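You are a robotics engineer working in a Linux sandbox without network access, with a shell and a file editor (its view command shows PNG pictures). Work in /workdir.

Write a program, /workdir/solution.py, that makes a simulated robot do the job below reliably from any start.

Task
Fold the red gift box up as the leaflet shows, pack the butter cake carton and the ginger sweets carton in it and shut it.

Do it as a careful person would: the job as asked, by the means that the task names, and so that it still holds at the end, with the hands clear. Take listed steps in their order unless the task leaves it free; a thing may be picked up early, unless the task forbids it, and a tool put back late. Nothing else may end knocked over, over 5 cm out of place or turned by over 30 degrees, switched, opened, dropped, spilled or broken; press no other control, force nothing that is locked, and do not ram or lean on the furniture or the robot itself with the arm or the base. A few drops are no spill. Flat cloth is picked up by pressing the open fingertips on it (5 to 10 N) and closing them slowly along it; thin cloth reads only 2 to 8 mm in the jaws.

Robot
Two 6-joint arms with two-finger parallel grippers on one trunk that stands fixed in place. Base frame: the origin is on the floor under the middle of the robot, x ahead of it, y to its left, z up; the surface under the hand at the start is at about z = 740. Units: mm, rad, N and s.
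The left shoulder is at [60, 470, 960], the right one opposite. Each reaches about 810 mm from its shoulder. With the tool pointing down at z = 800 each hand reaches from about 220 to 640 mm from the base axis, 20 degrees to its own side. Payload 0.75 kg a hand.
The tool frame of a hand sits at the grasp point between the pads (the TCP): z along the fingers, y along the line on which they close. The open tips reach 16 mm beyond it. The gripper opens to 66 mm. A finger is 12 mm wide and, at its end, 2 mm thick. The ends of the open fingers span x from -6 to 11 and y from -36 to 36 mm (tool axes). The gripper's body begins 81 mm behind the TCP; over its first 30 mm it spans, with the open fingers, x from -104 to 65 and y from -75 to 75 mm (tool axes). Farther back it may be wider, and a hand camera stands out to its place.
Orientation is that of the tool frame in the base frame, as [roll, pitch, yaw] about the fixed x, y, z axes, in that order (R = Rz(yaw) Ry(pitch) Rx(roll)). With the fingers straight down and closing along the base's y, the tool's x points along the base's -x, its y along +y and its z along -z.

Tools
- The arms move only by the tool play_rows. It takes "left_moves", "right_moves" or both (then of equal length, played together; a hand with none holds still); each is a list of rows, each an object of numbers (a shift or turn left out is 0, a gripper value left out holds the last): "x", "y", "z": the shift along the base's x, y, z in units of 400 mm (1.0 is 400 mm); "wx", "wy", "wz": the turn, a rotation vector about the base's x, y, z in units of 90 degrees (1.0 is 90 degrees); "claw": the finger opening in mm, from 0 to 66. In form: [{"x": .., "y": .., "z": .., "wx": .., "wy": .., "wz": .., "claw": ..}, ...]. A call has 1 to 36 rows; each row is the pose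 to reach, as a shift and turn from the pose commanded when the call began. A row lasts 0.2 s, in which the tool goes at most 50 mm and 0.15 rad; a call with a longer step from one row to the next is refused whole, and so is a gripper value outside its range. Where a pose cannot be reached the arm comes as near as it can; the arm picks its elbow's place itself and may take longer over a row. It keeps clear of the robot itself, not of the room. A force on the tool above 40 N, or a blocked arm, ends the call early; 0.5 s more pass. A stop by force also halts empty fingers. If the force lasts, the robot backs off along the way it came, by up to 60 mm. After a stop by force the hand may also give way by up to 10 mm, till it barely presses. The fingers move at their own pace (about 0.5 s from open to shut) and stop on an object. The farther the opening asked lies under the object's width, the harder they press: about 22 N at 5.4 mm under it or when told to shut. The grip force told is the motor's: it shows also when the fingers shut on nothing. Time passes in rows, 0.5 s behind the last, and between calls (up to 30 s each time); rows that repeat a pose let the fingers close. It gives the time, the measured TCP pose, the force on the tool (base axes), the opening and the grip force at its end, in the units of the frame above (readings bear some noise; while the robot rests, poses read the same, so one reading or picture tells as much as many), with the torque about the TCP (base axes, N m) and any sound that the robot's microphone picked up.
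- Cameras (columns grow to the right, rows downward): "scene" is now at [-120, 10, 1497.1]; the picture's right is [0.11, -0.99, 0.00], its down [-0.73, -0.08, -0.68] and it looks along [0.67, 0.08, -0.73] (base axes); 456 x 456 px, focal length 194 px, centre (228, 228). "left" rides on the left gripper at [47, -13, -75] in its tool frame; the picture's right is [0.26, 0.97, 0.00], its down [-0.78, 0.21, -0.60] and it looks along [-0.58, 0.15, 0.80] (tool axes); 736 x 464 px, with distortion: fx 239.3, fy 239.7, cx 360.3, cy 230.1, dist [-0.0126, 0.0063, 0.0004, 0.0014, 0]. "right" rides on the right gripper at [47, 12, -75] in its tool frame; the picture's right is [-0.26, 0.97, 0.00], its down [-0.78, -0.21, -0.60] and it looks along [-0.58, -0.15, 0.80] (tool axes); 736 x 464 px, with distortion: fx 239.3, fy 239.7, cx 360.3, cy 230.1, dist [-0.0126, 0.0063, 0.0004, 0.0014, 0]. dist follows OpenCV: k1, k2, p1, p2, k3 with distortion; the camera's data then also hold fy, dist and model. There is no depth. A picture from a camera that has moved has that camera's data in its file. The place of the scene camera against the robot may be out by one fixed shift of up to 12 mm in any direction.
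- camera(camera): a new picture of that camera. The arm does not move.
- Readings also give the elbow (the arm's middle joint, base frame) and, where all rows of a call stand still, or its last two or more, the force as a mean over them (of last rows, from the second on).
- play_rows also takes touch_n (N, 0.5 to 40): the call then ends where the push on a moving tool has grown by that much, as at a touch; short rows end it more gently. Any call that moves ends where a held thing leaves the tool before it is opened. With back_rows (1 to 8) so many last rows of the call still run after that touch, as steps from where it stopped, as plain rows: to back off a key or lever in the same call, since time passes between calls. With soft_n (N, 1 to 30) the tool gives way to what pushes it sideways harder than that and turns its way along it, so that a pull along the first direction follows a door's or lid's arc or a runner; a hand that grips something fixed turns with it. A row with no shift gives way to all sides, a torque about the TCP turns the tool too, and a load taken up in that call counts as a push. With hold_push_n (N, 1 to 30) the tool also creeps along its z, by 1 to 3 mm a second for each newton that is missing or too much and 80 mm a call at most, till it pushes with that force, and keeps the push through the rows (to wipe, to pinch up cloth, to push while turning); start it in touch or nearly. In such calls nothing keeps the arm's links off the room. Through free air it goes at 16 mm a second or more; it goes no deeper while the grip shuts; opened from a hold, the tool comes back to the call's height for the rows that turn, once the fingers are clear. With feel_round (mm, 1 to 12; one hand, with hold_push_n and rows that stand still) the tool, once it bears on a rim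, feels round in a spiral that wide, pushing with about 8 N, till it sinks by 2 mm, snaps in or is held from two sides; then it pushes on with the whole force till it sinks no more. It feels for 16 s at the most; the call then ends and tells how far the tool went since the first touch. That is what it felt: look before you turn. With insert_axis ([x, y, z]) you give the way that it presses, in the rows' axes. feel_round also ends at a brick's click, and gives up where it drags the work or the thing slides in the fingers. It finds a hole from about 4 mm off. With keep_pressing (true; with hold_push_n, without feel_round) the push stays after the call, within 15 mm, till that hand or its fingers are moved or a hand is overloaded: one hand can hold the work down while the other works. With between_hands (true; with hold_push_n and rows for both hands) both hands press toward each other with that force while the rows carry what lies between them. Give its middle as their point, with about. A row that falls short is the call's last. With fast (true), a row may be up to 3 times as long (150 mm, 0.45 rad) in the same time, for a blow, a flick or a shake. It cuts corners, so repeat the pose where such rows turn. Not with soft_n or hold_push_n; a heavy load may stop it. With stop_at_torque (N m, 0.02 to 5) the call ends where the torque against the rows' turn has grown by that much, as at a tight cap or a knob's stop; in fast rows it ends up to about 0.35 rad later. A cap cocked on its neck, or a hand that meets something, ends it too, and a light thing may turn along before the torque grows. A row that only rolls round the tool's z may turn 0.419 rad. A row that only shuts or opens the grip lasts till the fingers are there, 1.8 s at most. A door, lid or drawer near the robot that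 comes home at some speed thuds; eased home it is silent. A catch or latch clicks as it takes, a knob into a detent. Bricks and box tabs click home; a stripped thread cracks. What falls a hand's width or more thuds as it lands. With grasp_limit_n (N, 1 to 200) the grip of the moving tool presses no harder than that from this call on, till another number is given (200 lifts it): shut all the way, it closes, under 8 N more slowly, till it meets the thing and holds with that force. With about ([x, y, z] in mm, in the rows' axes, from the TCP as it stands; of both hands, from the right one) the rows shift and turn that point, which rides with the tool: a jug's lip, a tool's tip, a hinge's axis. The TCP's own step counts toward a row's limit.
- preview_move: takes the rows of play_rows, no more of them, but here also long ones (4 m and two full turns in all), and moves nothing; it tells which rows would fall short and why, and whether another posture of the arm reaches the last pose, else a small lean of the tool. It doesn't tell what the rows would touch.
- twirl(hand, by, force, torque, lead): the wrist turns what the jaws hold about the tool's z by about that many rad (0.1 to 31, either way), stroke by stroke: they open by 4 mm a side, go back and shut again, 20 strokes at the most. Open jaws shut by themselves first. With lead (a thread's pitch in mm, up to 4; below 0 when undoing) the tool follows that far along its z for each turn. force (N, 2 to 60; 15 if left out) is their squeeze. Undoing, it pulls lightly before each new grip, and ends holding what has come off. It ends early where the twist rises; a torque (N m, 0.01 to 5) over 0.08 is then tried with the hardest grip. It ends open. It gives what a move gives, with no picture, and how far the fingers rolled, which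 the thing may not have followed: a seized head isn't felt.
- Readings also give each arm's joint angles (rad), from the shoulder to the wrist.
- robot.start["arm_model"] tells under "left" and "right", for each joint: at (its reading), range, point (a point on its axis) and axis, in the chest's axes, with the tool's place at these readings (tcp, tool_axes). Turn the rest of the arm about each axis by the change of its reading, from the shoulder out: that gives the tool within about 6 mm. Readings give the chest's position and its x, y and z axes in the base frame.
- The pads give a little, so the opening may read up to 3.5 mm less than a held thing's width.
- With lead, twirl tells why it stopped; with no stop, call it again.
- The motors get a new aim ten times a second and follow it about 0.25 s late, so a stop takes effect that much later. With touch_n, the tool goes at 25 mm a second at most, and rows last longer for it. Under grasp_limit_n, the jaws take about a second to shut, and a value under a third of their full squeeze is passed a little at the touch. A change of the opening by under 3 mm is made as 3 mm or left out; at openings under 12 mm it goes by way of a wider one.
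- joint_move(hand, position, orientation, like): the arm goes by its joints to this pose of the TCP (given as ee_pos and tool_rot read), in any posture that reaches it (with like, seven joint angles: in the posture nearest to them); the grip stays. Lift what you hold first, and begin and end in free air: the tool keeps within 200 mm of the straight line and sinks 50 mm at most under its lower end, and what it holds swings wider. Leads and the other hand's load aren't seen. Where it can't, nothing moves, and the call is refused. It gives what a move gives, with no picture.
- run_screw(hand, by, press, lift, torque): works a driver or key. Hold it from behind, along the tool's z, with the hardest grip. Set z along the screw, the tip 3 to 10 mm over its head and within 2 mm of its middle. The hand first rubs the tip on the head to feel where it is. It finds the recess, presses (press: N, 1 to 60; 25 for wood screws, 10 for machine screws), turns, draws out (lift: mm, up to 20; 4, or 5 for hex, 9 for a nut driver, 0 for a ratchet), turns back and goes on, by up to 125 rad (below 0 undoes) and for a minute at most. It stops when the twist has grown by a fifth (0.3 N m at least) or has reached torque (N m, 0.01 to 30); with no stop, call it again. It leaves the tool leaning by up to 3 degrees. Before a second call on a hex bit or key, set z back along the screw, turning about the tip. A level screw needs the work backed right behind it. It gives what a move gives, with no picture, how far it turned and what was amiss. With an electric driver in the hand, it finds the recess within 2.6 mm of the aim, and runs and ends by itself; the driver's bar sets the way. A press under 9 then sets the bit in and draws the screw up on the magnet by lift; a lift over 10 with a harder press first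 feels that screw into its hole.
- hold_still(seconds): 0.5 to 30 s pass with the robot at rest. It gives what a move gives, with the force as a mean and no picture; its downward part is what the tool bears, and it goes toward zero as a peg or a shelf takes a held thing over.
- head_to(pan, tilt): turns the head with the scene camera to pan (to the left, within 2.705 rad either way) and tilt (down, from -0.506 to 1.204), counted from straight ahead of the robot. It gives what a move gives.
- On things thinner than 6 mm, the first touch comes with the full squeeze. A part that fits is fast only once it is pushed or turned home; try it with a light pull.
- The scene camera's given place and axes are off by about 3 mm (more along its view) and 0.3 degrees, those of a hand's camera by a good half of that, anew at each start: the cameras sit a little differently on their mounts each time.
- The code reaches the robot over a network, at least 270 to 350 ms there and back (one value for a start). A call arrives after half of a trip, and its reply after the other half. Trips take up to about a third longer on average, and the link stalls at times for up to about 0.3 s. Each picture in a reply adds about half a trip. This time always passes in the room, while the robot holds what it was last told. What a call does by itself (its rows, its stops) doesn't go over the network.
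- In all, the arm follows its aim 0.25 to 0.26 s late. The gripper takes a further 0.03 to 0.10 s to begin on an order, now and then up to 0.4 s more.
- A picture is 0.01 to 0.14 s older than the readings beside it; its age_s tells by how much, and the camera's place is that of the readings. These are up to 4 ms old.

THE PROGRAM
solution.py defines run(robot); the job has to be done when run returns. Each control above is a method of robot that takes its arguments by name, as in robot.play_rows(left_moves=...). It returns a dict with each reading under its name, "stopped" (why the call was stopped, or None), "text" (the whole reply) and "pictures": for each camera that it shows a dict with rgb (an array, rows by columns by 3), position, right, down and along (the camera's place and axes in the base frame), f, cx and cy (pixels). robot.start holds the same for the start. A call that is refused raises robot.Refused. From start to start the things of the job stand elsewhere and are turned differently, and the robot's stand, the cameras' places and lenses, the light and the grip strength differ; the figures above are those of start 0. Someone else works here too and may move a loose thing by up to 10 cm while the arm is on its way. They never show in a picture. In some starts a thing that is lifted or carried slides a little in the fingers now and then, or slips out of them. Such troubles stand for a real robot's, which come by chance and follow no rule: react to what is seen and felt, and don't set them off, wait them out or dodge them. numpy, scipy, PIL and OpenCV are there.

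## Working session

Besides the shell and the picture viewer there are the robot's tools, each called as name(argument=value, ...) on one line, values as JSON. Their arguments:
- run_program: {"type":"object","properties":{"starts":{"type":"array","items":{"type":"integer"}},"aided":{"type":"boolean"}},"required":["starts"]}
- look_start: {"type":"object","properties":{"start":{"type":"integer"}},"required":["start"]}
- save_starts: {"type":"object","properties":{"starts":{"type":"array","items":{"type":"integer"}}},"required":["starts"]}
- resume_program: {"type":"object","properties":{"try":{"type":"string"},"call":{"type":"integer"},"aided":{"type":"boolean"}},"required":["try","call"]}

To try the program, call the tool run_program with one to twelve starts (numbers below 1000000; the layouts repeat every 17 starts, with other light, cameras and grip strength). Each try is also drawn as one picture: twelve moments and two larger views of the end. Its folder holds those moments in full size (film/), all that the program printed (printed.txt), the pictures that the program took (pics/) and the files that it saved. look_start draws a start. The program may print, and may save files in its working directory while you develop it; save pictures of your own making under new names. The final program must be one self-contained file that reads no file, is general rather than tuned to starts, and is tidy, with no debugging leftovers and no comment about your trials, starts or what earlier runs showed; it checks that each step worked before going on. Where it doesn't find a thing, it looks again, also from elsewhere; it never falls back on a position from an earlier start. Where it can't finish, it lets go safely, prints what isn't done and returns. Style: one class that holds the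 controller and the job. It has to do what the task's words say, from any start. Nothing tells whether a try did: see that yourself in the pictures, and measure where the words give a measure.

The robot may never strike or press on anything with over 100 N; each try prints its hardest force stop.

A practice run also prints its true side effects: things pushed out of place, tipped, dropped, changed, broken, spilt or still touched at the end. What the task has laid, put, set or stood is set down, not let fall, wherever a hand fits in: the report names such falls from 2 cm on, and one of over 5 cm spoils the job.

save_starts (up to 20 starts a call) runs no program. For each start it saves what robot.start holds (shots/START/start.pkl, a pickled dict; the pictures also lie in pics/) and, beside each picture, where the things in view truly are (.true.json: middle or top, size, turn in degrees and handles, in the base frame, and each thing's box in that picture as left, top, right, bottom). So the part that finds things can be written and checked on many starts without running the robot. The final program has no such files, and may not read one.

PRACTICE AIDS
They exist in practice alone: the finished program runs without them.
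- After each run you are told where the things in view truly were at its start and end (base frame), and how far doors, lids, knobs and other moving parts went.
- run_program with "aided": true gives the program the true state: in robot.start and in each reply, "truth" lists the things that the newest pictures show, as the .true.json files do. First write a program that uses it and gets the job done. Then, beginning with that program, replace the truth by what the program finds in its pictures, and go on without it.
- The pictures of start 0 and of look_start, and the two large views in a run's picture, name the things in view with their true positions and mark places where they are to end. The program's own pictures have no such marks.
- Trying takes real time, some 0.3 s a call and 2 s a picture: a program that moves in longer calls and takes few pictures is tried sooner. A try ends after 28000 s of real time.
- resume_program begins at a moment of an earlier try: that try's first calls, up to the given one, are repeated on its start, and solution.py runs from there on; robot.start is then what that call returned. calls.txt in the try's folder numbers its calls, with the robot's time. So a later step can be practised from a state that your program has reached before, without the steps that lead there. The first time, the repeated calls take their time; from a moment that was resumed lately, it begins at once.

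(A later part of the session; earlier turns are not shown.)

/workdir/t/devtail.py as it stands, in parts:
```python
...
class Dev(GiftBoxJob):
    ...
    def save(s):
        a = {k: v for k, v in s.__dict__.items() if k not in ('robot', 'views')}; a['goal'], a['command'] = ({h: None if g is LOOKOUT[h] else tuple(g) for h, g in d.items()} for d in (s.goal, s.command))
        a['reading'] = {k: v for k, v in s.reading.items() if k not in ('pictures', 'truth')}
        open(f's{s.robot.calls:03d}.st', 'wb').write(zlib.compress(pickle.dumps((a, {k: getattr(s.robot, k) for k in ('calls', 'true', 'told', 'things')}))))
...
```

```bash
cd /workdir; cat src/c_motion.py src/d_seeing.py | cut -c1-200
```

```text
# ---------------------------------------------------------------- the job

WORK_PLACE = {"x": 365.0, "y": 0.0, "yaw": -90.0}
NEAR_PLACE = {**WORK_PLACE, "x": 292.0}  # leaves room for the flat lid
FAR_PLACE = {**WORK_PLACE, "x": 390.0}  # leaves room for a hand between the front wall and the robot
TURNED_PLACE = {**WORK_PLACE, "x": 338.0, "yaw": -110.0}  # turns the left front ear away from the robot
LOOKOUT = {hand: hand_pose(FAR_PLACE, hand, [-290, -8, 190], aim(0, 40), 66) for hand in HANDS}
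SURVEY = (([-60, 60, 110], aim(-30, 0, 15)), ([-20, -100, 140], aim(90, 40)), ([-20, 60, 140], aim(105, 70, -105)),
          ([-20, -20, 190], aim(-30, 70, -180)), ([-300, -80, 190], aim(15, 70, -120)))

# Where a hand pins the card: x, y, heading and tilt.
ON_SIDE_WALL, ON_BACK_WALL = (-125, 0, -110, 3), (-45, 80, 73, 3)
ON_FRONT_FLOOR, BETWEEN_EARS = (-55, -32, 73, 3), (-55, 0, 73, 5)
OVERLOOKS = (([-400, -10, 250], aim(0, -20)), ([-350, -110, 250], aim(75, 0)))
HAND_ROOM = corners((150, 530), (-288, 288), [TABLE])  # here the hands pass low over the table
GRIP_DEPTH = 11
TABS = 2  # of each inner wall
ATTEMPTS = 6
CLEAR_OF_WING = (-35, 30)  # a hand on a side wall leaves room for the folded wing: its y and opening
DRAG_LAG = np.array([5, 4, 1.5])  # in x, y and yaw, the soft arms fall this short when they drag the box

# The hand's heading, tilt and roll as an ear's fold goes on.
EAR_AIMS = {"back": [(0, -5, 50, -15), (90, 10, 52, -10), (170, 28, 53, -5)],
            "front": [(0, 15, 42, -10), (90, 0, 34, -20), (170, -25, 30, -35)]}


def apart(a, b):
    return np.hypot(a["x"] - b["x"], a["y"] - b["y"])


def require(condition, problem):
    if not condition:
        raise RuntimeError(problem)


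def between(a, b, share):
    """The pose part of the way from one to another, with the second one's pivot going straight."""
    start = tcp_of(a) + a.axes @ b.pivot
    axes = to_matrix(to_vector(b.axes @ a.axes.T) * share) @ a.axes
    return Pose(start + (b.point - start) * share, axes, a.claw + (b.claw - a.claw) * share, b.pivot,
                a.force + (b.force - a.force) * share)


def in_steps(start, targets, length, angle):
    """Cuts the hands' ways through target poses into steps of no more than a length and an angle (rad)."""
    steps = []
    for target in targets:
        count = 1 + int(max(max(np.linalg.norm(tcp_of(pose) - tcp_of(start[hand])) / length,
                                np.linalg.norm(to_vector(pose.axes @ start[hand].axes.T)) / angle)
                            for hand, pose in target.items()))
        steps += [{hand: between(start[hand], pose, (i + 1) / count) for hand, pose in target.items()}
                  for i in range(count)]
        start = target
    return steps


def tool_pose(hand, joints, claw):
    return Pose(*forward(hand, joints), claw, NOTHING, NOTHING)


class GiftBoxJob:
    def __init__(self, robot):
        self.robot = robot
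        self.reading = robot.start
        self.offsets = {"left": np.zeros(12), "right": np.zeros(12), "scene": np.zeros(6)}
        self.slack = {hand: np.zeros(6) for hand in HANDS}
        self.joints, self.goal, self.command = {}, {}, self.standing_orders()
        self.duty = dict.fromkeys(HANDS)
        self.box = {**dict.fromkeys(FOLDS, 0.0), **WORK_PLACE}
        self.loose, self.expected = set(), {}
        self.cartons, self.packed = {}, []
        self.carrying = None
        self.clicks = self.finished = self.attempt = 0
        self.take_stock()

    # ------------------------------------------------------------ moving the arms

    def read_joints(self, hand):
        sign = SIGN[hand]
        return np.array(self.reading[f"{hand}_joint angles"])[[0, 1, 3, 4, 5, 6]] * [sign, 1, 1, sign, 1, sign]

    def true_joints(self, hand):
        return self.read_joints(hand) + np.radians(self.offsets[hand][:6])

    def opening(self, hand):
        return self.reading[f"{hand}_gripper_width"]

    def standing_orders(self):
        """The commands that keep the arms where they are."""
        return {hand: tool_pose(hand, self.read_joints(hand) - droop(hand, self.read_joints(hand)), self.opening(hand))
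                for hand in HANDS}

    def heed(self, reading):
        """Takes in the reply to a move; after a stop, lets the arms come to rest. Gives the reason for the stop."""
        self.reading = reading
        self.clicks += sum(sounds.count("click") for sounds in re.findall("heard:.*", reading["text"]))
        if reading["stopped"]:
            self.reading = self.robot.hold_still(seconds=0.5)
            self.command = self.standing_orders()
        return reading["stopped"]

    def take_stock(self):
        """Makes the hands' goals the places where they are."""
        for hand in HANDS:
            self.joints[hand] = self.true_joints(hand)
            tcp, axes = forward(hand, self.joints[hand])
            self.goal[hand] = Pose(tcp + axes @ TIP, axes, self.opening(hand), TIP, NOTHING)

    def order(self, hand, joints, force=NOTHING):
        """The joint command that brings the soft, rubbing joints to the given angles and makes the tip push."""
        self.slack[hand] = np.clip(self.slack[hand] + (joints - self.joints[hand]) / np.radians(0.2), -1, 1)
        self.joints[hand] = joints
        points, axes, tcp, frame = chain(hand, joints)
        push = np.cross(axes, tcp + frame @ TIP - points) @ force / 1000 / STIFFNESS
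        wanted = joints - np.radians(self.offsets[hand][:6]) + DEAD_BAND * self.slack[hand] - droop(hand, joints)
        return np.clip(wanted + push, JOINT_MIN + 0.005, JOINT_MAX - 0.005)

    def poser(self, hand):
        return partial(hand_pose, self.box, hand)

    def go(self, hand, poses, pace=20, **options):
        """Moves a hand through poses, by `pace` mm a row at most; if the other holds the box, it braces it."""
        targets, other = [{hand: pose} for pose in poses], OTHER[hand]
        if self.duty[other] and not self.duty[hand]:
            held = self.goal[other]
            for target in targets:
                brace = np.clip(-target[hand].force[:2], -5.5, 5.5)
                target[other] = held._replace(force=np.r_[brace, held.force[2] + 0.45 * np.linalg.norm(brace)])
        self.move(targets, pace, **options)

    def move(self, targets, pace, **options):
        def command(hand, pose):
            joints = nearest_posture(hand, tcp_of(pose), pose.axes, self.joints[hand])
            require(joint_margin(joints) > -0.1, f"the {hand} hand cannot reach")
            return tool_pose(hand, self.order(hand, joints, pose.force), pose.claw)

        steps = in_steps(self.goal, targets, pace, min(0.1, pace / 100))
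        self.play([{hand: command(hand, pose) for hand, pose in step.items()} for step in steps], options)
        self.goal.update(targets[-1])
        for hand, pose in targets[-1].items():
            require(np.linalg.norm(forward(hand, self.true_joints(hand))[0] - tcp_of(pose)) < 28, f"the {hand} hand is held up")

    def play(self, commands, options):
        """Sends commands as rows; goes on where a call only ended because card slid from between the fingers."""
        def row(hand, pose):
            start = self.command[hand]
            numbers = np.r_[(pose.point - start.point) / 400, to_vector(pose.axes @ start.axes.T) / (np.pi / 2),
                            np.clip(pose.claw, 0, 66)]
            return dict(zip(("x", "y", "z", "wx", "wy", "wz", "claw"), numbers.tolist()))

        interruptions = 0
        while commands:
            steps = in_steps(self.command, commands, 48, 0.145)
            batch, commands = steps[:36], steps[36:]
            moves = {f"{hand}_moves": [row(hand, step[hand]) for step in batch] for hand in batch[0]}
            reading = self.robot.play_rows(**moves, **options)
            self.command = wanted = {**self.command, **batch[-1]}
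            stop = self.heed(reading)
            if stop:
                slip = re.search(r"row (\d+).*left the tool", stop)
                interruptions += 1
                require(slip and not self.carrying and interruptions < 6, stop)
                commands = [{**wanted, **step} for step in steps[int(slip[1]) - 1:]]

    def travel(self, hand, pose, flipped=False):
        """Goes to a pose in free air by the joints, with the wrist bent the usual way or flipped."""
        self.swing(hand, postures(hand, tcp_of(pose), pose.axes)[flipped])
        claw, self.goal[hand] = self.goal[hand].claw, pose
        if abs(claw - pose.claw) > 3:
            self.go(hand, [pose])

    def swing(self, hand, target, splits=3):
        """A joint move, cut into pieces where the fingertips would stray from the straight line."""
        def tip(joints):
            tcp, axes = forward(hand, joints)
            return tcp + axes @ TIP

        middle, line = (self.joints[hand] + target) / 2, (tip(self.joints[hand]) + tip(target)) / 2
        if splits and np.linalg.norm(tip(middle) - line) > 25:
            for _ in range(10):
                points, axes, _, _ = chain(hand, middle)
                slope = np.cross(axes, tip(middle) - points)[:3]
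                middle[:3] += slope @ np.linalg.solve(slope.T @ slope + 400 * np.eye(3), line - tip(middle))
                middle = np.clip(middle, JOINT_MIN + 0.1, JOINT_MAX - 0.05)
            self.swing(hand, middle, splits - 1)
            self.swing(hand, target, splits - 1)
            return
        joints, sign = self.order(hand, target), SIGN[hand]
        command = tool_pose(hand, joints, self.command[hand].claw)
        try:
            reading = self.robot.joint_move(
                hand=hand, position=command.point.tolist(),
                orientation=Rotation.from_matrix(command.axes).as_euler("xyz").tolist(),
                like=np.insert(joints * [sign, 1, 1, sign, 1, sign], 2, 0).tolist())
            self.command[hand] = command
            require(not self.heed(reading), reading["stopped"])
        except self.robot.Refused:
            start = self.read_joints(hand)
            way = np.linspace(start, joints, int(np.abs(joints - start).max() / 0.08) + 2)
            self.play([{hand: tool_pose(hand, step, command.claw)} for step in way], {})
        require(np.abs(self.read_joints(hand) - joints)[[0, 1, 2, 4]].max() < 0.2, f"the {hand} arm did not get through")

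    def shift(self, hand, by, pace=15):
        """Takes the push off a hand and moves it by a step given in the box frame, for the left hand."""
        goal = self.goal[hand]
        step = hand_pose(self.box, hand, NOTHING, np.eye(3), force=by).force
        self.go(hand, [goal._replace(force=goal.force / 2), goal._replace(force=NOTHING),
                       goal._replace(point=goal.point + step, force=NOTHING)], pace)


    # ------------------------------------------------------------ seeing

    def shoot(self, name):
        return Shot(name, camera_of(self.robot.camera(camera=name)["pictures"][name]),
                    {hand: self.read_joints(hand) for hand in HANDS}, {hand: self.opening(hand) for hand in HANDS})

    def snapshot(self, name):
        return developed(self.shoot(name), self.offsets)

    def find_blank(self):
        for pan in (0, 0.4, -0.4):
            self.robot.head_to(pan=pan, tilt=1.0)
            view = card_view(*self.snapshot("scene"))
            guess = search_table(view, box_shapes, self.box, range(-270, 90, 6))
            blank = fit_outline([view], guess, {"x": 20, "y": 20, "yaw": 10}, (0.1, 0.01), (12, 9, 6, 6))[0]
            if agreement([view], box_shapes(blank)) > 0.9:
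                return blank
        raise RuntimeError("the flat box is not in sight")

    def calibrate(self):
        """Learns where the hands and cameras truly are by viewing the flat blank from several sides."""
        self.rest(*HANDS)
        blank, offsets = self.find_blank(), self.offsets
        shots = [self.shoot("scene")]
        for hand in HANDS:
            shots.append(self.shoot(hand))
            for point, axes in SURVEY:
                self.travel(hand, hand_pose(FAR_PLACE, hand, point, axes, 66))
                shots.append(self.shoot(hand))
            self.rest(hand)
        shots.append(self.shoot("scene"))
        for _ in range(3):
            offsets, blank, explained = fit_offsets(shots, offsets, blank)
        require(explained >= len(shots) - 1 - self.attempt // 2, "the views of the flat box do not agree")
        self.box, self.offsets = blank, offsets

    def box_view(self, name):
        camera, hidden = self.snapshot(name)
        for carton in self.packed:
            hidden |= grown(silhouette(camera, carton_shapes({**self.cartons[carton], **self.box})), 2)
        return card_view(camera, hidden)

    def look(self):
        """Updates the box's place and the folds that may have moved, from the head's and the resting hands' cameras."""
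        views = [self.box_view(name) for name in ("scene", *filter(self.resting, HANDS))]
        guesses = [{**self.box, **self.expected}, self.box] if self.expected else [self.box]
        state, fit = fit_box(views, guesses, [*self.expected, *sorted(self.loose)])
        require(fit > 0.8, "the box is not to be made out")
        self.box.update(state)
        self.expected = {}
```

```bash
cd /workdir; grep -n "on_top" keep/v076.py | cut -c1-200; for d in runs/076_*; do echo "# $d"; grep -E "^[0-9]+ (shut|rest|LOOK|== shut|!!)" $d/log.txt | tail -6 | cut -c1-190; done
```

```text
1262:        def on_top(lid, push):
1281:        self.go(hand, [on_top(75, 4), on_top(80, 4), on_top(86, 4)], 4)
1282:        self.go(hand, [on_top(90, 5), on_top(90, 8), on_top(90, 10), on_top(90, 10)], 3)
# runs/076_start103
547 shut L -17,-29,85 e-2,5,-1 F-4,-2,2 c35 | L=72 T=129 y=5
548 shut L -13,-41,89 e2,5,9 F2,2,6 c49 | L=78 T=100 x=362 yaw=-88
549 shut L -15,-44,73 e0,2,-1 F0,1,7 c49 | L=91 T=88
550 shut R -146,66,131 e4,6,11 F6,13,-6 c0 | 
551 shut L -11,-44,143 e4,2,9 F6,7,-7 c49 | 
561 == shut the lid 1119 lt=93 li=86 lw=93 rt=93 ri=86 rw=93 x=362 y=4 yaw=-88
# runs/076_start107
543 shut L -18,-31,85 e-3,4,-2 F-5,-4,7 c34 | L=73 T=126
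544 shut L -17,-47,74 e-2,-1,-6 F-6,-5,8 c49 | L=91 T=88
545 shut L -15,-46,73 e0,0,-1 F-11,-8,18 c48 | 
546 shut R -151,61,114 e-1,1,-6 F5,13,-6 c0 | 
547 shut L -15,-49,132 e0,-3,-2 F7,7,-7 c49 | 
557 == shut the lid 1063 lt=93 li=86 rt=93 ri=86 x=370 y=-4 yaw=-89
# runs/076_start108
571 shut L -19,-30,84 e-4,4,-2 F-7,-6,8 c34 | L=73 T=126
572 shut L -17,-45,75 e-2,1,-5 F0,0,6 c48 | L=90 T=89
573 shut L -15,-46,72 e0,0,-2 F-3,0,15 c48 | 
574 shut R -150,57,116 e0,-3,-4 F5,12,-7 c0 | 
575 shut L -15,-48,130 e0,-1,-4 F6,9,-7 c48 | 
585 == shut the lid 1134 lt=94 li=86 rt=93 ri=86 x=388 y=-12 yaw=-97
# runs/076_start109
510 shut L -17,-28,91 e-2,7,5 F-7,-4,5 c32 | L=67 T=128 x=365
511 shut L -14,-43,84 e1,3,5 F-4,-3,7 c49 | L=83 T=96 x=362
512 shut L -15,-46,73 e0,0,-1 F-7,-3,11 c48 | L=91 T=88
513 shut R -146,65,131 e4,5,11 F4,14,-6 c0 | 
514 shut L -11,-45,142 e4,1,8 F6,6,-7 c49 | 
524 == shut the lid 1002 lt=93 li=86 rt=93 ri=86 x=362 y=-5 yaw=-86
# runs/076_start110
526 shut L -15,-28,92 e0,6,6 F-6,-6,6 c34 | L=66 T=127 y=-2
527 shut L -12,-44,85 e3,2,5 F-2,-2,7 c48 | L=82 T=97 x=369
528 shut L -14,-44,74 e1,2,0 F-4,-3,8 c48 | L=91 T=88
529 shut R -149,65,132 e1,5,12 F4,11,-6 c0 | 
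530 shut L -13,-45,143 e2,1,9 F6,7,-6 c48 | 
540 == shut the lid 1049 lt=93 li=86 rt=93 ri=86 x=369 yaw=-87
# runs/076_start111
518 shut L -18,-30,84 e-3,5,-3 F-7,-6,8 c34 | L=73 T=126
519 shut L -17,-48,73 e-2,-2,-7 F-5,-4,7 c49 | L=91 T=88 x=364
520 shut L -15,-47,72 e0,0,-2 F-9,-5,17 c48 | 
521 shut R -149,60,116 e1,0,-4 F5,11,-6 c0 | 
522 shut L -15,-48,133 e0,-2,-1 F6,6,-8 c49 | 
532 == shut the lid 1035 lt=94 li=86 lw=93 rt=93 ri=86 x=364 y=7 yaw=-87
# runs/076_start113
638 shut L -16,-27,93 e-1,8,7 F-5,-5,6 c33 | L=64 T=130 y=2
639 shut L -15,-42,86 e0,4,6 F-3,-1,7 c48 | L=81 T=98 x=379 yaw=-90
640 shut L -16,-45,73 e-1,1,-1 F-2,0,10 c48 | L=91 T=88
641 shut R -148,63,131 e2,3,11 F5,12,-6 c1 | 
642 shut L -13,-45,141 e2,1,7 F7,7,-7 c48 | 
652 == shut the lid 1266 lt=93 li=86 rt=93 ri=86 x=379 yaw=-90
# runs/076_start115
540 shut L -16,-27,92 e-1,8,5 F-6,-5,7 c34 | L=66 T=123
541 shut L -14,-44,84 e1,1,4 F-6,-4,7 c47 | L=82 T=96 x=361
542 shut L -14,-46,72 e1,1,-2 F-3,-2,10 c47 | L=91 T=88
543 shut R -146,66,130 e4,6,10 F5,15,-6 c0 | 
544 shut L -12,-46,143 e3,0,9 F7,6,-7 c47 | 
554 == shut the lid 1066 lt=93 li=86 rt=93 ri=86 x=361 yaw=-86
# runs/076_start117
534 shut L -17,-29,85 e-2,6,-1 F-6,-4,8 c35 | L=70
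535 shut L -17,-46,74 e-2,0,-5 F-4,-3,8 c49 | L=90 T=89 x=364
536 shut L -14,-47,73 e1,0,-1 F-5,-3,16 c48 | 
537 shut R -152,58,114 e-2,-2,-6 F5,14,-6 c0 | 
538 shut L -15,-48,132 e0,-2,-2 F7,6,-8 c48 | 
548 == shut the lid 1054 lt=93 li=86 rt=93 ri=86 x=364 yaw=-85
```

```bash
cd /workdir; ls runs/079_start204 | grep -v "\.st$\|\.pkl$"; ls runs/079_start204/film; ls runs/079_start204/pics | tail -8; cat src/a_geometry.py | cut -c1-200
```

```text
calls.txt
film
film.png
log.txt
pics
printed.txt
solution.py
00_0s.png
01_88s.png
02_188s.png
03_404s.png
04_490s.png
05_557s.png
06_641s.png
07_711s.png
08_779s.png
09_891s.png
10_950s.png
11_1047s.png
545_left.json
545_left.png
579_scene.json
579_scene.png
580_left.json
580_left.png
581_right.json
581_right.png
"""Folds the red gift box, packs the two cartons in it and shuts it.

Lengths are in mm, forces in N, fold and hand angles in degrees, joint angles in rad.
Box frame: origin on the table under the middle of the box's floor, x to the box's right,
y toward the lid, z up. Moves are written for the left hand and mirrored for the right.
"""
import re
from collections import namedtuple
from contextlib import suppress
from functools import lru_cache, partial

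import cv2
import numpy as np
from scipy.optimize import least_squares
from scipy.spatial.transform import Rotation

TABLE = 740.0
HANDS = ("left", "right")
OTHER = {"left": "right", "right": "left"}
SIGN = {"left": -1, "right": 1}
UP = np.array([0.0, 0.0, 1.0])
NOTHING = np.zeros(3)


# ---------------------------------------------------------------- rotations

def cos_sin(degrees):
    return np.cos(np.radians(degrees)), np.sin(np.radians(degrees))


def rot_x(degrees):
    c, s = cos_sin(degrees)
    return np.array([[1, 0, 0], [0, c, -s], [0, s, c]])


def rot_y(degrees):
    c, s = cos_sin(degrees)
    return np.array([[c, 0, s], [0, 1, 0], [-s, 0, c]])


def rot_z(degrees):
    c, s = cos_sin(degrees)
    return np.array([[c, -s, 0], [s, c, 0], [0, 0, 1]])


def to_vector(matrix):
    return Rotation.from_matrix(matrix).as_rotvec()


def to_matrix(vector):
    return Rotation.from_rotvec(vector).as_matrix()


def aim(heading, tilt, roll=0):
    """Tool axes with the fingers leant from straight down toward a heading; at roll 0 the camera is underneath."""
    return rot_z(heading) @ rot_y(180 - tilt) @ rot_z(roll)


def corners(xs, ys, zs):
    return np.array([(x, y, z) for x in xs for y in ys for z in zs], float)


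def blend(table, at):
    """Interpolates the rows of a table by its first column."""
    table = np.array(table, float)
    return [np.interp(at, table[:, 0], column) for column in table.T[1:]]


# ---------------------------------------------------------------- the arms

PLATFORM = corners((0, 173), (-600, 600), (760, 833))
SHOULDER = {"left": np.array([60.0, 470.0, 960.0]), "right": np.array([60.0, -470.0, 960.0])}
UPPER_ARM = np.array([59.55, 0.0, 300.0])
FOREARM = 300.0
WRIST_TO_TCP = 199.74
JOINT_MIN = np.radians([-175, -104, 20, -175, -105, -175])
JOINT_MAX = np.radians([175, 70, 178, 175, 126, 175])
STIFFNESS = np.array([90, 180, 270, 90, 70, 25.0])  # N m per rad
DEAD_BAND = np.radians([0.19, 1.04, 0.48, 0.22, 0.22, 0.24])  # friction leaves a joint this short of its command
DROOP = np.radians([0, 1.15, -0.24, 0, -0.04, 0])
DROOP_PER_NM = np.radians([0, 0, 0.2, 0.43, 0.38, 0.2])


def chain(hand, joints):
    """Points and axes of the six joints, the TCP and the tool axes."""
    links = (NOTHING, UPPER_ARM, FOREARM * UP, NOTHING, NOTHING, WRIST_TO_TCP * UP)
    point, frame, points, axes = SHOULDER[hand], np.eye(3), [], []
    for angle, about, link in zip(np.degrees(joints), (2, 1, 1, 2, 1, 2), links):
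        points.append(point)
        axes.append(frame[:, about])
        frame = frame @ (rot_z if about == 2 else rot_y)(angle)
        point = point + frame @ link
    return np.array(points), np.array(axes), point, frame


def forward(hand, joints):
    return chain(hand, joints)[2:]


def postures(hand, tcp, axes):
    """The two sets of joint angles that reach a tool pose."""
    wrist = tcp - axes[:, 2] * WRIST_TO_TCP - SHOULDER[hand]
    upper, crank = np.linalg.norm(UPPER_ARM), np.arctan2(UPPER_ARM[0], UPPER_ARM[2])
    elbow = np.arccos(np.clip((wrist @ wrist - upper ** 2 - FOREARM ** 2) / (2 * upper * FOREARM), -1, 1))
    swing = np.arctan2(wrist[1], wrist[0])
    lift = (np.arctan2(np.hypot(*wrist[:2]), wrist[2])
            - np.arctan2(FOREARM * np.sin(elbow), upper + FOREARM * np.cos(elbow)))
    rest = (rot_z(np.degrees(swing)) @ rot_y(np.degrees(lift + elbow))).T @ axes
    bend = np.arccos(np.clip(rest[2, 2], -1, 1))
    return [np.array([swing, lift - crank, elbow + crank, np.arctan2(s * rest[1, 2], s * rest[0, 2]),
                      s * bend, np.arctan2(s * rest[2, 1], -s * rest[2, 0])]) for s in (1, -1)]


def nearest_posture(hand, tcp, axes, joints):
    options = [q + np.round((joints - q) / (2 * np.pi)) * 2 * np.pi for q in postures(hand, tcp, axes)]
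    return min(options, key=lambda q: np.abs(q - joints).sum())


def joint_margin(joints):
    return min((joints - JOINT_MIN).min(), (JOINT_MAX - joints).min())


def droop(hand, joints):
    """How far the arm's weight takes each joint from its command."""
    points, axes, _, frame = chain(hand, joints)
    masses = ((0.8, (points[1] + 2 * points[2]) / 3, 1), (0.7, (points[2] + points[3]) / 2, 2),
              (0.85, points[3] + frame @ [-15, 0, 85], 5))
    torque = sum(-9.81e-3 * kg * np.cross(axes, centre - points)[:, 2] * (np.arange(6) <= last)
                 for kg, centre, last in masses)
    return DROOP + DROOP_PER_NM * torque


# ---------------------------------------------------------------- the hands

TIP = np.array([2.5, 0.0, 15.0])

# A hand's goal in the base frame: the tool point `pivot` lies at `point` and pushes with `force`.
Pose = namedtuple("Pose", "point axes claw pivot force")


def hand_pose(frame, hand, point, axes, claw=0, finger=0, force=NOTHING, reach=None):
    """A goal for a fingertip (0: between them) from the left hand's version in a frame on the table."""
    mirror = np.array([1, -SIGN[hand], 1])
    turn = rot_z(frame["yaw"]) * [-SIGN[hand], 1, 1]
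    pivot = TIP + [0, finger * (claw if reach is None else reach) / 2, 0]
    return Pose(turn @ point + [frame["x"], frame["y"], TABLE], turn @ axes * mirror, claw, pivot * mirror,
                turn @ force)


def tcp_of(pose):
    return pose.point - pose.axes @ pose.pivot


def finger_section(claw, finger, depth, count=2):
    """Points across a finger (+1 or -1 on the tool's y) at some depth behind its tip."""
    low, high, pad, back = blend([(0, -2.5, 8.5, 0, 1), (48, -23, 20, 3, 21), (68, -31, 24, 3, 26),
                                  (90, -35, 25, 3, 26)], depth)
    return corners(np.linspace(low, high, count), finger * (claw / 2 + np.linspace(pad, back, count)),
                   [TIP[2] - depth])


@lru_cache(maxsize=None)
def finger_points(claw, finger):
    """Points of one finger (or of both, with finger 0), counted from the fingertip."""
    sections = [finger_section(claw, f, depth, 5) for f in (1, -1) if finger in (0, f) for depth in range(0, 91, 3)]
    return np.vstack(sections) - TIP - [0, finger * claw / 2, 0]


def arm_hulls(hand, joints, claw):
    """Convex point sets that enclose the hand and the forearm."""
    points, axes, tcp, frame = chain(hand, joints)
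    parts = [finger_points(round(claw), f) + TIP + [0, f * claw / 2, 0] for f in (1, -1)]
    parts += [corners((-35, 25), (-75, 75), (-100, -75)), corners((-35, 30), (-32, 32), (-230, -100)),
              corners((25, 66), (-28, 28), (-100, -68)), corners((-110, -35), (-21, 21), (-140, -95))]
    across = corners((-35, 35), (-35, 35), [0]) @ [axes[2], np.cross(axes[2], axes[3]), NOTHING]
    return [part @ frame.T + tcp for part in parts] + [np.vstack([points[2] + across, points[3] + across])]


# ---------------------------------------------------------------- the box

HALF_CARD = 1.5
LID_HINGE, TUCK_HINGE, INNER_HINGE = 119.6, 229.6, 163.1

# A panel of the flat blank; its hinge lies `offset` from the middle along `outward`.
Panel = namedtuple("Panel", "parent outward offset outline")


def blank_panels():
    def across(parent, side, offset, half):
        return Panel(parent, np.array([0, side, 0]), offset, np.array(half + [(-x, y) for x, y in half[::-1]]))

    panels = {
        "floor": across(None, 0, 0, [(93.3, -56.5), (93.3, 56.5)]),
        "front": across("floor", -1, 56.5, [(4, -109.3), (9, -113.2), (11, -119.5), (90, -119.5), (90, -56.5)]),
        "back": across("floor", 1, 56.5, [(90, 56.5), (90, LID_HINGE)]),
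        "lid": across("back", 1, LID_HINGE, [(82, LID_HINGE), (82, TUCK_HINGE)]),
        "tuck": across("lid", 1, TUCK_HINGE, [(76.8, TUCK_HINGE), (76.8, 267.4), (70.4, 278), (59.4, 283.6)]),
    }
    ear = [(90, 58), (137, 58), (141.8, 63), (141.8, 101), (117, 115), (90, 116.8)]
    wing = [(82, 122.5), (90, 123.3), (100.3, 127.1), (114.5, 138.7), (126.1, 153.7), (135, 167.8), (135, 202.3),
            (82, 221)]
    for side in HANDS:
        for name, parent, outline in (
                ("front ear", "front", [(x, -y) for x, y in ear[::-1]]),
                ("back ear", "back", ear),
                ("outer", "floor", [(93.3, -57.5), (156.3, -57.5), (156.3, 57.5), (93.3, 57.5)]),
                ("top", f"{side} outer", [(156.3, -53.4), (INNER_HINGE, -53.4), (INNER_HINGE, 53.4), (156.3, 53.4)]),
                ("inner", f"{side} top", [(INNER_HINGE, -53.4), (223.4, -50.5), (223.4, 50.5), (INNER_HINGE, 53.4)]),
                ("wing", "lid", wing)):
            sign = SIGN[side]
            mirrored = np.array([(sign * x, y) for x, y in outline][::sign])
            panels[f"{side} {name}"] = Panel(parent, np.array([sign, 0, 0]), outline[0][0], mirrored)
    return panels


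PANELS = blank_panels()
WALLS = ("front", "back")
FOLDS = [name for name in PANELS if name != "floor"]


def folded(state):
    """Each panel's (axes, shift) from the flat blank; in the base frame if the state has x, y and yaw."""
    origin = [state["x"], state["y"], TABLE] if "x" in state else NOTHING
    places = {"floor": (rot_z(state.get("yaw", 0)), origin + HALF_CARD * UP)}
    for name in FOLDS:
        panel, angle = PANELS[name], state.get(name, 0)
        turn = rot_x(angle * panel.outward[1]) if panel.outward[1] else rot_y(-angle * panel.outward[0])
        axes, shift = places[panel.parent]
        hinge = panel.outward * panel.offset
        places[name] = axes @ turn, shift + axes @ (hinge - turn @ hinge)
    return places


def outside(name, folds, x, y):
    """Where a point on the outer face of the flat blank lies after folding."""
    axes, shift = folded(folds)[name]
    return axes @ [x, y, -HALF_CARD] + shift


def against(name, folds, x, y, tool, claw=0, finger=0, gap=0):
    """The fingertip's place near (x, y) at which the finger just meets a panel's outer face, and the way it pushes."""
    axes, shift = folded(folds)[name]
    points = finger_points(round(claw), finger) @ tool.T @ axes + [x, y, 0]
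    outline = cv2.convexHull(PANELS[name].outline.astype(np.float32))[:, 0]
    edges, spokes = np.roll(outline, -1, 0) - outline, points[:, None, :2] - outline
    over = (edges[:, 0] * spokes[..., 1] >= edges[:, 1] * spokes[..., 0]).all(1)
    return axes @ [x, y, -HALF_CARD - points[over, 2].max() - gap] + shift, axes[:, 2]


def box_shapes(state):
    return [PANELS[name].outline @ axes[:, :2].T + shift for name, (axes, shift) in folded(state).items()]


def rim_samples():
    """Points along all panel edges: the panel's number, the flat place and the flat outward normal."""
    samples = []
    for number, panel in enumerate(PANELS.values()):
        for a, b in zip(panel.outline, np.roll(panel.outline, -1, 0)):
            length = np.linalg.norm(b - a)
            along, count = (b - a) / length, int((length - 4) / 4)
            samples += [(number, [*(a + along * (2 + (length - 4) * (i + 0.5) / count)), 0], [along[1], -along[0], 0])
                        for i in range(count)]
    return [np.array(column) for column in zip(*samples)]


RIM_PANEL, RIM_POINT, RIM_NORMAL = rim_samples()


def rim(state):
    """The edge samples' places and their panels' axes."""
    axes, shifts = (np.array(column)[RIM_PANEL] for column in zip(*folded(state).values()))
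    return np.einsum("nij,nj->ni", axes, RIM_POINT) + shifts, axes
```

```bash
cd /workdir; python3 -c "
from PIL import Image
a=[Image.open(f'runs/079_start204/pics/{n}.png') for n in ('579_scene','580_left','581_right')]
b=[Image.open(f'runs/079_start206/pics/{n}') for n in sorted(x for x in __import__('os').listdir('runs/079_start206/pics') if x.endswith('png'))[-3:]]
W=Image.new('RGB',(1500,800))
for r,s in enumerate((a,b)):
  W.paste(s[0].crop((178,178,278,278)).resize((400,400),Image.BICUBIC),(0,400*r))
  for i in (1,2): W.paste(s[i].crop((230,80,505,280)).resize((550,400),Image.BICUBIC),(400+550*(i-1),400*r))
W.save('/tmp/a.png')"; tail -22 runs/079_start204/calls.txt | cut -c1-160
```

```text
521 1007.9 s play_rows
522 1012.0 s play_rows
523 1014.9 s play_rows
524 1016.2 s hold_still
525 1017.3 s play_rows
526 1019.8 s play_rows
527 1021.1 s hold_still
528 1022.1 s play_rows
529 1027.0 s play_rows
530 1028.7 s play_rows
531 1031.5 s play_rows
532 1033.8 s play_rows
533 1035.4 s joint_move
534 1037.0 s joint_move
535 1038.6 s joint_move
536 1040.2 s joint_move
537 1041.4 s play_rows
538 1043.3 s joint_move
539 1045.2 s play_rows
540 1045.5 s camera
541 1046.1 s camera
542 1046.7 s camera
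```

View /tmp/a.png

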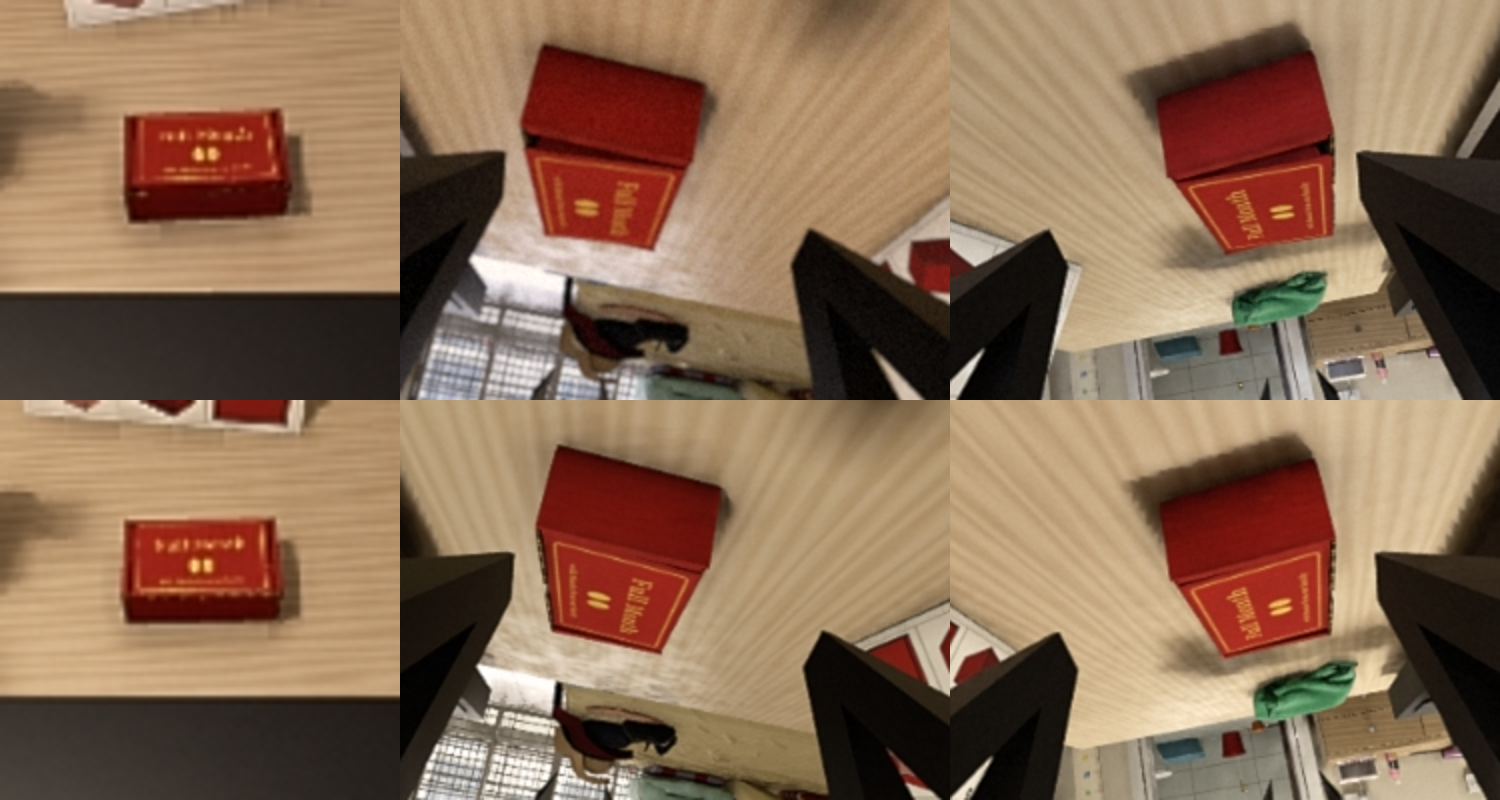

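```bash
cd /workdir; cat src/e_job.py | cut -c1-200
```

```text
    # ------------------------------------------------------------ holding the box

    def rest(self, *hands):
        """Lets go of the box and takes the hands to where their cameras overlook it."""
        for hand in hands:
            if self.duty[hand]:
                self.shift(hand, (TABLE + 115 - self.goal[hand].point[2]) * UP)
                self.duty[hand] = None
            if not self.resting(hand):
                self.travel(hand, LOOKOUT[hand])

    def resting(self, hand):
        return self.goal[hand] is LOOKOUT[hand]

    def pin(self, hand, spot, firm=14):
        """Pins the card to the table with the fingertips."""
        x, y, heading, tilt = spot

        def at(height, push=0):
            return hand_pose(self.box, hand, [x, y, 3 + height], aim(heading, tilt, 180), force=-push * UP)

        if self.duty[hand] != spot:
            self.travel(hand, at(115))
            self.look()
            self.duty[hand] = spot
            self.go(hand, [at(115), at(14)])
        self.go(hand, [at(14), at(2)] + [at(0, share * firm) for share in (0.25, 0.5, 0.75, 1)], 8)

    def hold(self, hand, spot, place):
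        """Has one hand pin the box at a place on the table, sliding it there if need be."""
        if self.duty[hand] != spot:
            self.rest(*HANDS)
            self.pin(hand, spot)
        for _ in range(3):
            if apart(self.box, place) > 8:
                self.slide([hand], {**place, "yaw": self.box["yaw"]})
                self.shift(hand, 18 * UP)
                self.look()
                self.pin(hand, spot)
        self.look()

    def slide(self, hands, place):
        """Moves hands that hold the box so that it comes to a place on the table."""
        middle = np.array([self.box["x"], self.box["y"], 0])
        way = np.array([place[key] - self.box[key] for key in ("x", "y", "yaw")])
        way += np.clip(way, -DRAG_LAG, DRAG_LAG)
        self.box.update(place)

        def carried(pose, x, y, yaw):
            return pose._replace(point=rot_z(yaw) @ (pose.point - middle) + middle + [x, y, 0],
                                 axes=rot_z(yaw) @ pose.axes)

        self.move([{hand: carried(self.goal[hand], *(share * way)) for hand in hands}
                   for share in (0.25, 0.5, 0.75, 1)], 6)

    def middle_place(self):
        """The place in front of the robot, as near as the flat blank can come without being turned."""
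        room = min(shape[:, 0].min() for shape in box_shapes(self.box)) - PLATFORM[:, 0].max()
        return {"x": self.box["x"] - max(room, 0), "y": 0}

    def square_blank(self):
        """Draws the flat blank to the middle with one hand and turns it square with both."""
        self.hold("left" if self.box["y"] > 0 else "right", ON_SIDE_WALL, self.middle_place())
        for _ in range(4):
            skew = self.box["yaw"] - NEAR_PLACE["yaw"]
            if abs(skew) < 2.5:
                break
            for hand in HANDS:
                self.pin(hand, ON_SIDE_WALL, 14 if skew * SIGN[hand] > 0 else 7)
            self.slide(HANDS, NEAR_PLACE)
            for hand in HANDS:
                self.shift(hand, 18 * UP)
            self.look()
        self.rest(*HANDS)
        self.look()
        require(abs(self.box["yaw"] - NEAR_PLACE["yaw"]) < 5, "the blank lies askew")

    # ------------------------------------------------------------ folding the tray

    def free_edge(self, hand, name, rise=0):
        """The middle of an ear's or side flap's cut edge and the panel's axes, as the left hand would meet them."""
        panel = name.replace(hand, "left")
        folds = {fold.replace(hand, "left"): self.box[fold] for fold in FOLDS if OTHER[hand] not in fold}
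        folds[panel] += rise
        outline = PANELS[panel].outline
        return outside(panel, folds, *outline[outline[:, 0] == outline[:, 0].min()].mean(0)), folded(folds)[panel][0]

    def flick(self, hand, name):
        """Presses a fingertip against a panel's cut edge and lifts it until it stays off the table."""
        pose = self.poser(hand)
        firm, last_tilt = (6, 14) if "ear" in name else (9, -12)
        overlap = np.clip(self.free_edge(hand, name)[0][2] - 1, 0, 8)

        def at(rise, inward=0, upward=0, shift=NOTHING):
            edge, axes = self.free_edge(hand, name, rise)
            tool = aim(0, blend([(15, 14), (60, last_tilt)], rise)[0], -90)
            return pose(edge + overlap * tool[:, 2] - min(edge[2], 0) * UP + shift, tool, 66, 1, axes @ [inward, 0, upward])

        self.travel(hand, at(0, shift=[-9, 0, 115]))
        self.go(hand, [at(0, shift=[-9, 0, 12])])
        self.go(hand, [at(0, 0, -1, [-7, 0, 0]), at(0, 0.3 * firm, -1), at(0, 0.6 * firm)], 4)
        self.go(hand, [at(rise, firm * min(1, 0.6 + rise / 75), firm * min(0.22, rise / 80))
                       for rise in (5, 10, 15, 20, 30, 40, 50, 60)], 6)
        self.shift(hand, [-25, 0, 25])
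        self.shift(hand, 40 * UP)

    def fold_wall(self, hand, wall):
        """Takes the front or back wall by its lifted ear, draws the box to its next place and folds the wall past upright."""
        pose, ear, side = self.poser(hand), f"left {wall} ear", PANELS[wall].outward[1]

        def grip(angle, claw=0, x=-110):
            axes, shift = folded({wall: angle, ear: blend([(0, 48), (90, 0), (146, -25)], angle)[0]})[ear]
            return pose(axes @ [x, 98 * side, 0] + shift, axes @ aim(-24 * side, 90, -90 * side), claw)

        def scoop(x, z):
            return pose([x, 98 * side, z], rot_y(48) @ aim(-24 * side, 90, -90 * side), 40, side)

        start = self.box[wall] if self.box[wall] > 15 else 0
        if start:
            self.travel(hand, grip(start, 60, -175), flipped=True)
            self.go(hand, [grip(start, 60, -135), grip(start, 16)], 6)
        else:
            self.travel(hand, scoop(-158, 90), flipped=True)
            self.go(hand, [scoop(-158, 25)])
            self.go(hand, [scoop(-152, 9), scoop(-128, 9), grip(0, 16)], 6)
        self.go(hand, [grip(start)] * 4, grasp_limit_n=200)
        self.rest(OTHER[hand])
        self.go(hand, [grip(angle) for angle in np.linspace(start, 80, 9)[1:]], 8)
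        self.slide([hand], TURNED_PLACE if wall == "back" else FAR_PLACE)
        self.go(hand, [grip(angle) for angle in (90, 100, 110, 120, 130, 140, 148)], 7)
        self.go(hand, [grip(130), grip(115), grip(100), grip(90), grip(80), grip(78, 15), grip(75, 30)], 7)
        self.shift(hand, [-70, -15 * side, 70])

    def fold_ear(self, hand, wall):
        """Folds an ear in against its wall, so that it springs back to a right angle, and stands the wall up again."""
        pose, ear, side = self.poser(hand), f"left {wall} ear", PANELS[wall].outward[1]

        def on(panel, angle, x, y, tool, gap=0, push=0, shift=NOTHING):
            point, way = against(panel, {wall: self.box[wall], panel: angle}, x, y * side, tool, gap=gap)
            return pose(point + tool[:, 2] * max(9 - point[2], 0) / tool[2, 2] + shift, tool, force=push * way)

        def on_ear(angle, **how):
            return on(ear, angle, -130, 74, aim(*blend(EAR_AIMS[wall], angle)), **how)

        def on_wall(angle, **how):
            return on(wall, angle, -79, 98, aim(-12, 58) if wall == "back" else aim(12, 42), **how)

        self.travel(hand, on_ear(0, gap=10, shift=[-45, -15 - 15 * side, 60]))
        self.go(hand, [on_ear(-10, gap=10, shift=[-40, 0, 10]), on_ear(-10, gap=8)])
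        self.go(hand, [on_ear(angle, push=1 + angle / 90) for angle in (0, 20, 40, 60, 75, 90, 110, 130, 150, 160, 168)], 9)
        self.go(hand, [on_ear(angle) for angle in (150, 130, 110, 90, 60)] + [on_wall(50, gap=3, shift=[-35, 0, 0])], 14)
        self.go(hand, [on_wall(50, gap=3), on_wall(70, push=1), on_wall(88, push=2), on_wall(68)], 9)
        self.shift(hand, [-75, 0, 55])

    def raise_side(self, hand):
        """Reaches under a side flap and folds the outer wall up."""
        pose = self.poser(hand)

        def at(outer, bend, radius, tilt=45, push=0, shift=NOTHING):
            folds = {"left outer": outer, "left top": 0.2 * bend, "left inner": 0.8 * bend}
            return pose(outside("left inner", folds, -INNER_HINGE - radius, -25) + shift, aim(0, tilt, -90), 66, 1,
                        push * rot_y(outer + bend)[:, 2])

        self.travel(hand, at(0, 0, 75, shift=80 * UP))
        self.go(hand, [at(0, 0, 75, shift=30 * UP), at(0, 0, 68, shift=9 * UP)], 12)
        self.go(hand, [at(0, 0, 48, shift=9 * UP), at(3, 25, 40), at(20, 32, 25, 45, 1), at(45, 34, 18, 50, 2),
                       at(60, 34, 16, 55, 2)], 8)
        self.go(hand, [at(40, 28, 14, 52), at(20, 25, 10, 50), at(45, 30, 10, 52, 1), at(70, 32, 10, 60, 2),
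                       at(91, 33, 10, 65, 2)], 10)
        self.go(hand, [at(75, 30, 14, 60), at(45, 25, 18, 55), at(45, 25, 18, 55, shift=[-70, 0, 10])], 14)

    def press_ears(self, hand):
        """Presses down on the ears of one side, which pulls the front and back walls upright."""
        pose = self.poser(hand)

        def at(share, push=0, height=0):
            folds = {wall: self.box[wall] + share * (92 - self.box[wall]) for wall in WALLS}
            folds.update({f"left {wall} ear": 90 for wall in WALLS})
            front, back = (outside(f"left {wall} ear", folds, -134, 105.4 * PANELS[wall].outward[1]) for wall in WALLS)
            claw = min(back[1] - front[1], 66)
            return pose([-91, back[1] - claw / 2, (front[2] + back[2]) / 2 + height], rot_x(5) @ aim(0, 15), claw,
                        force=-push * UP)

        self.travel(hand, at(0, height=62))
        self.look()
        self.duty[hand], self.expected = "ears", dict.fromkeys(WALLS, 88)
        self.go(hand, [at(0, height=62), at(0, height=10)])
        self.go(hand, [at(0, 2), at(0.2, 4), at(0.4, 5), at(0.6, 6), at(0.8, 8), at(1, 10)], 3)

    def press_ridge(self, hand, y=-15, claw=56):
        """Holds the box down by the top of a locked side wall."""
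        pose = self.poser(hand)

        def at(x, height, tilt=70, push=0):
            return pose([x, y, height], aim(0, tilt), claw, force=-push * UP)

        if self.duty[hand] == ("ridge", y):
            return
        self.rest(hand)
        self.travel(hand, at(-120, 120, 60))
        self.look()
        self.duty[hand] = ("ridge", y)
        self.go(hand, [at(-120, 120, 60), at(-78, 85)])
        self.go(hand, [at(-78, 72, push=4)] + [at(-78, 70, push=12)] * 2, 4)
        self.look()

    def lock_side(self, hand):
        """Rolls the inner wall over the ears and rocks it until its tabs click into the floor."""
        pose = self.poser(hand)

        def behind(outer, top, inner, radius=10, tilt=62, push=0, shift=NOTHING):
            folds = {"left outer": outer, "left top": top, "left inner": inner}
            point, way = against("left inner", folds, -INNER_HINGE - radius, -20, aim(0, tilt), 40)
            return pose(point + shift, aim(0, tilt), 40, force=push * way)

        def iron(x, z, push, inward, tilt):
            return pose([x, -20, z], aim(0, tilt), 40, force=[inward, 0, -push])

        def astride(x, z, tilt, push=0, claw=None, reach=None):
            claw = (x + 95.5) / cos_sin(tilt)[0] if claw is None else claw
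            lean, = blend([(15, 14), (48, 0)], tilt)
            return pose([x, -20, z], rot_x(lean) @ aim(0, tilt, -90), claw, -1, -push * UP, reach)

        self.travel(hand, pose([-230, 0, 130], aim(0, 50), 40))
        self.go(hand, [behind(45, 3, 22, shift=[-45, 0, 25]), behind(45, 3, 22, shift=[-22, 0, 0])])
        self.go(hand, [behind(45, 3, 22), behind(75, 8, 26, 12, 70, 2), behind(90, 12, 30, 14, 77, 4)], 10)
        self.go(hand, [iron(-76, 80, 6, 2, 77), iron(-74, 74, 12, 1, 77), iron(-73, 68, 16, 1, 62)], 4)
        self.go(hand, [iron(-73, 65, 17, 1, 55), iron(-74, 62, 17, 1, 47), iron(-76, 60, 17, 1, 40)], 4)
        self.go(hand, [iron(-76, 62, 10, 0, 40), iron(-76, 72, 3, 0, 45), iron(-85, 92, 0, 0, 55),
                       iron(-135, 92, 0, 0, 60), pose([-165, -20, 90], aim(0, 55, -30), 40),
                       astride(-150, 80, 50, claw=45)], 14)
        self.go(hand, [astride(-125, 78, 50, claw=45), astride(-100, 85, 50, claw=45), astride(-75, 80, 48, 1, 38),
                       astride(-66, 66, 28, 4)], 6)
        self.go(hand, [astride(-65, 56, 22, 6), astride(-66, 48, 15, 7), astride(-70, 42, 8, 7),
                       astride(-74, 32, 0, 4, 24), astride(-74, 24, -20, 2, 35)], 4)
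        self.go(hand, [astride(-78, 24, -20, 4, 0, 28)] * 3, 5)
        for _ in range(3):
            self.go(hand, [astride(-85, 24, -20, 2, 24), astride(-85, 24, 3, 2, 14)], 4)
            for tilt, push, reach in ((3, 4, 10), (-6, 10, 12), (-11, 11, 15), (-16, 11.5, 18)):
                if self.clicks < TABS:
                    self.go(hand, [astride(-85, 24, tilt, push, 0, reach)] * (3 if tilt > 0 else 1), 3)
            if self.clicks >= TABS:
                break
        self.go(hand, [astride(-82, 24, -3, 2, 24)] * 2 + [astride(-75, 24, 0, 0, 30), astride(-75, 110, 0, 0, 30)], 10)
```

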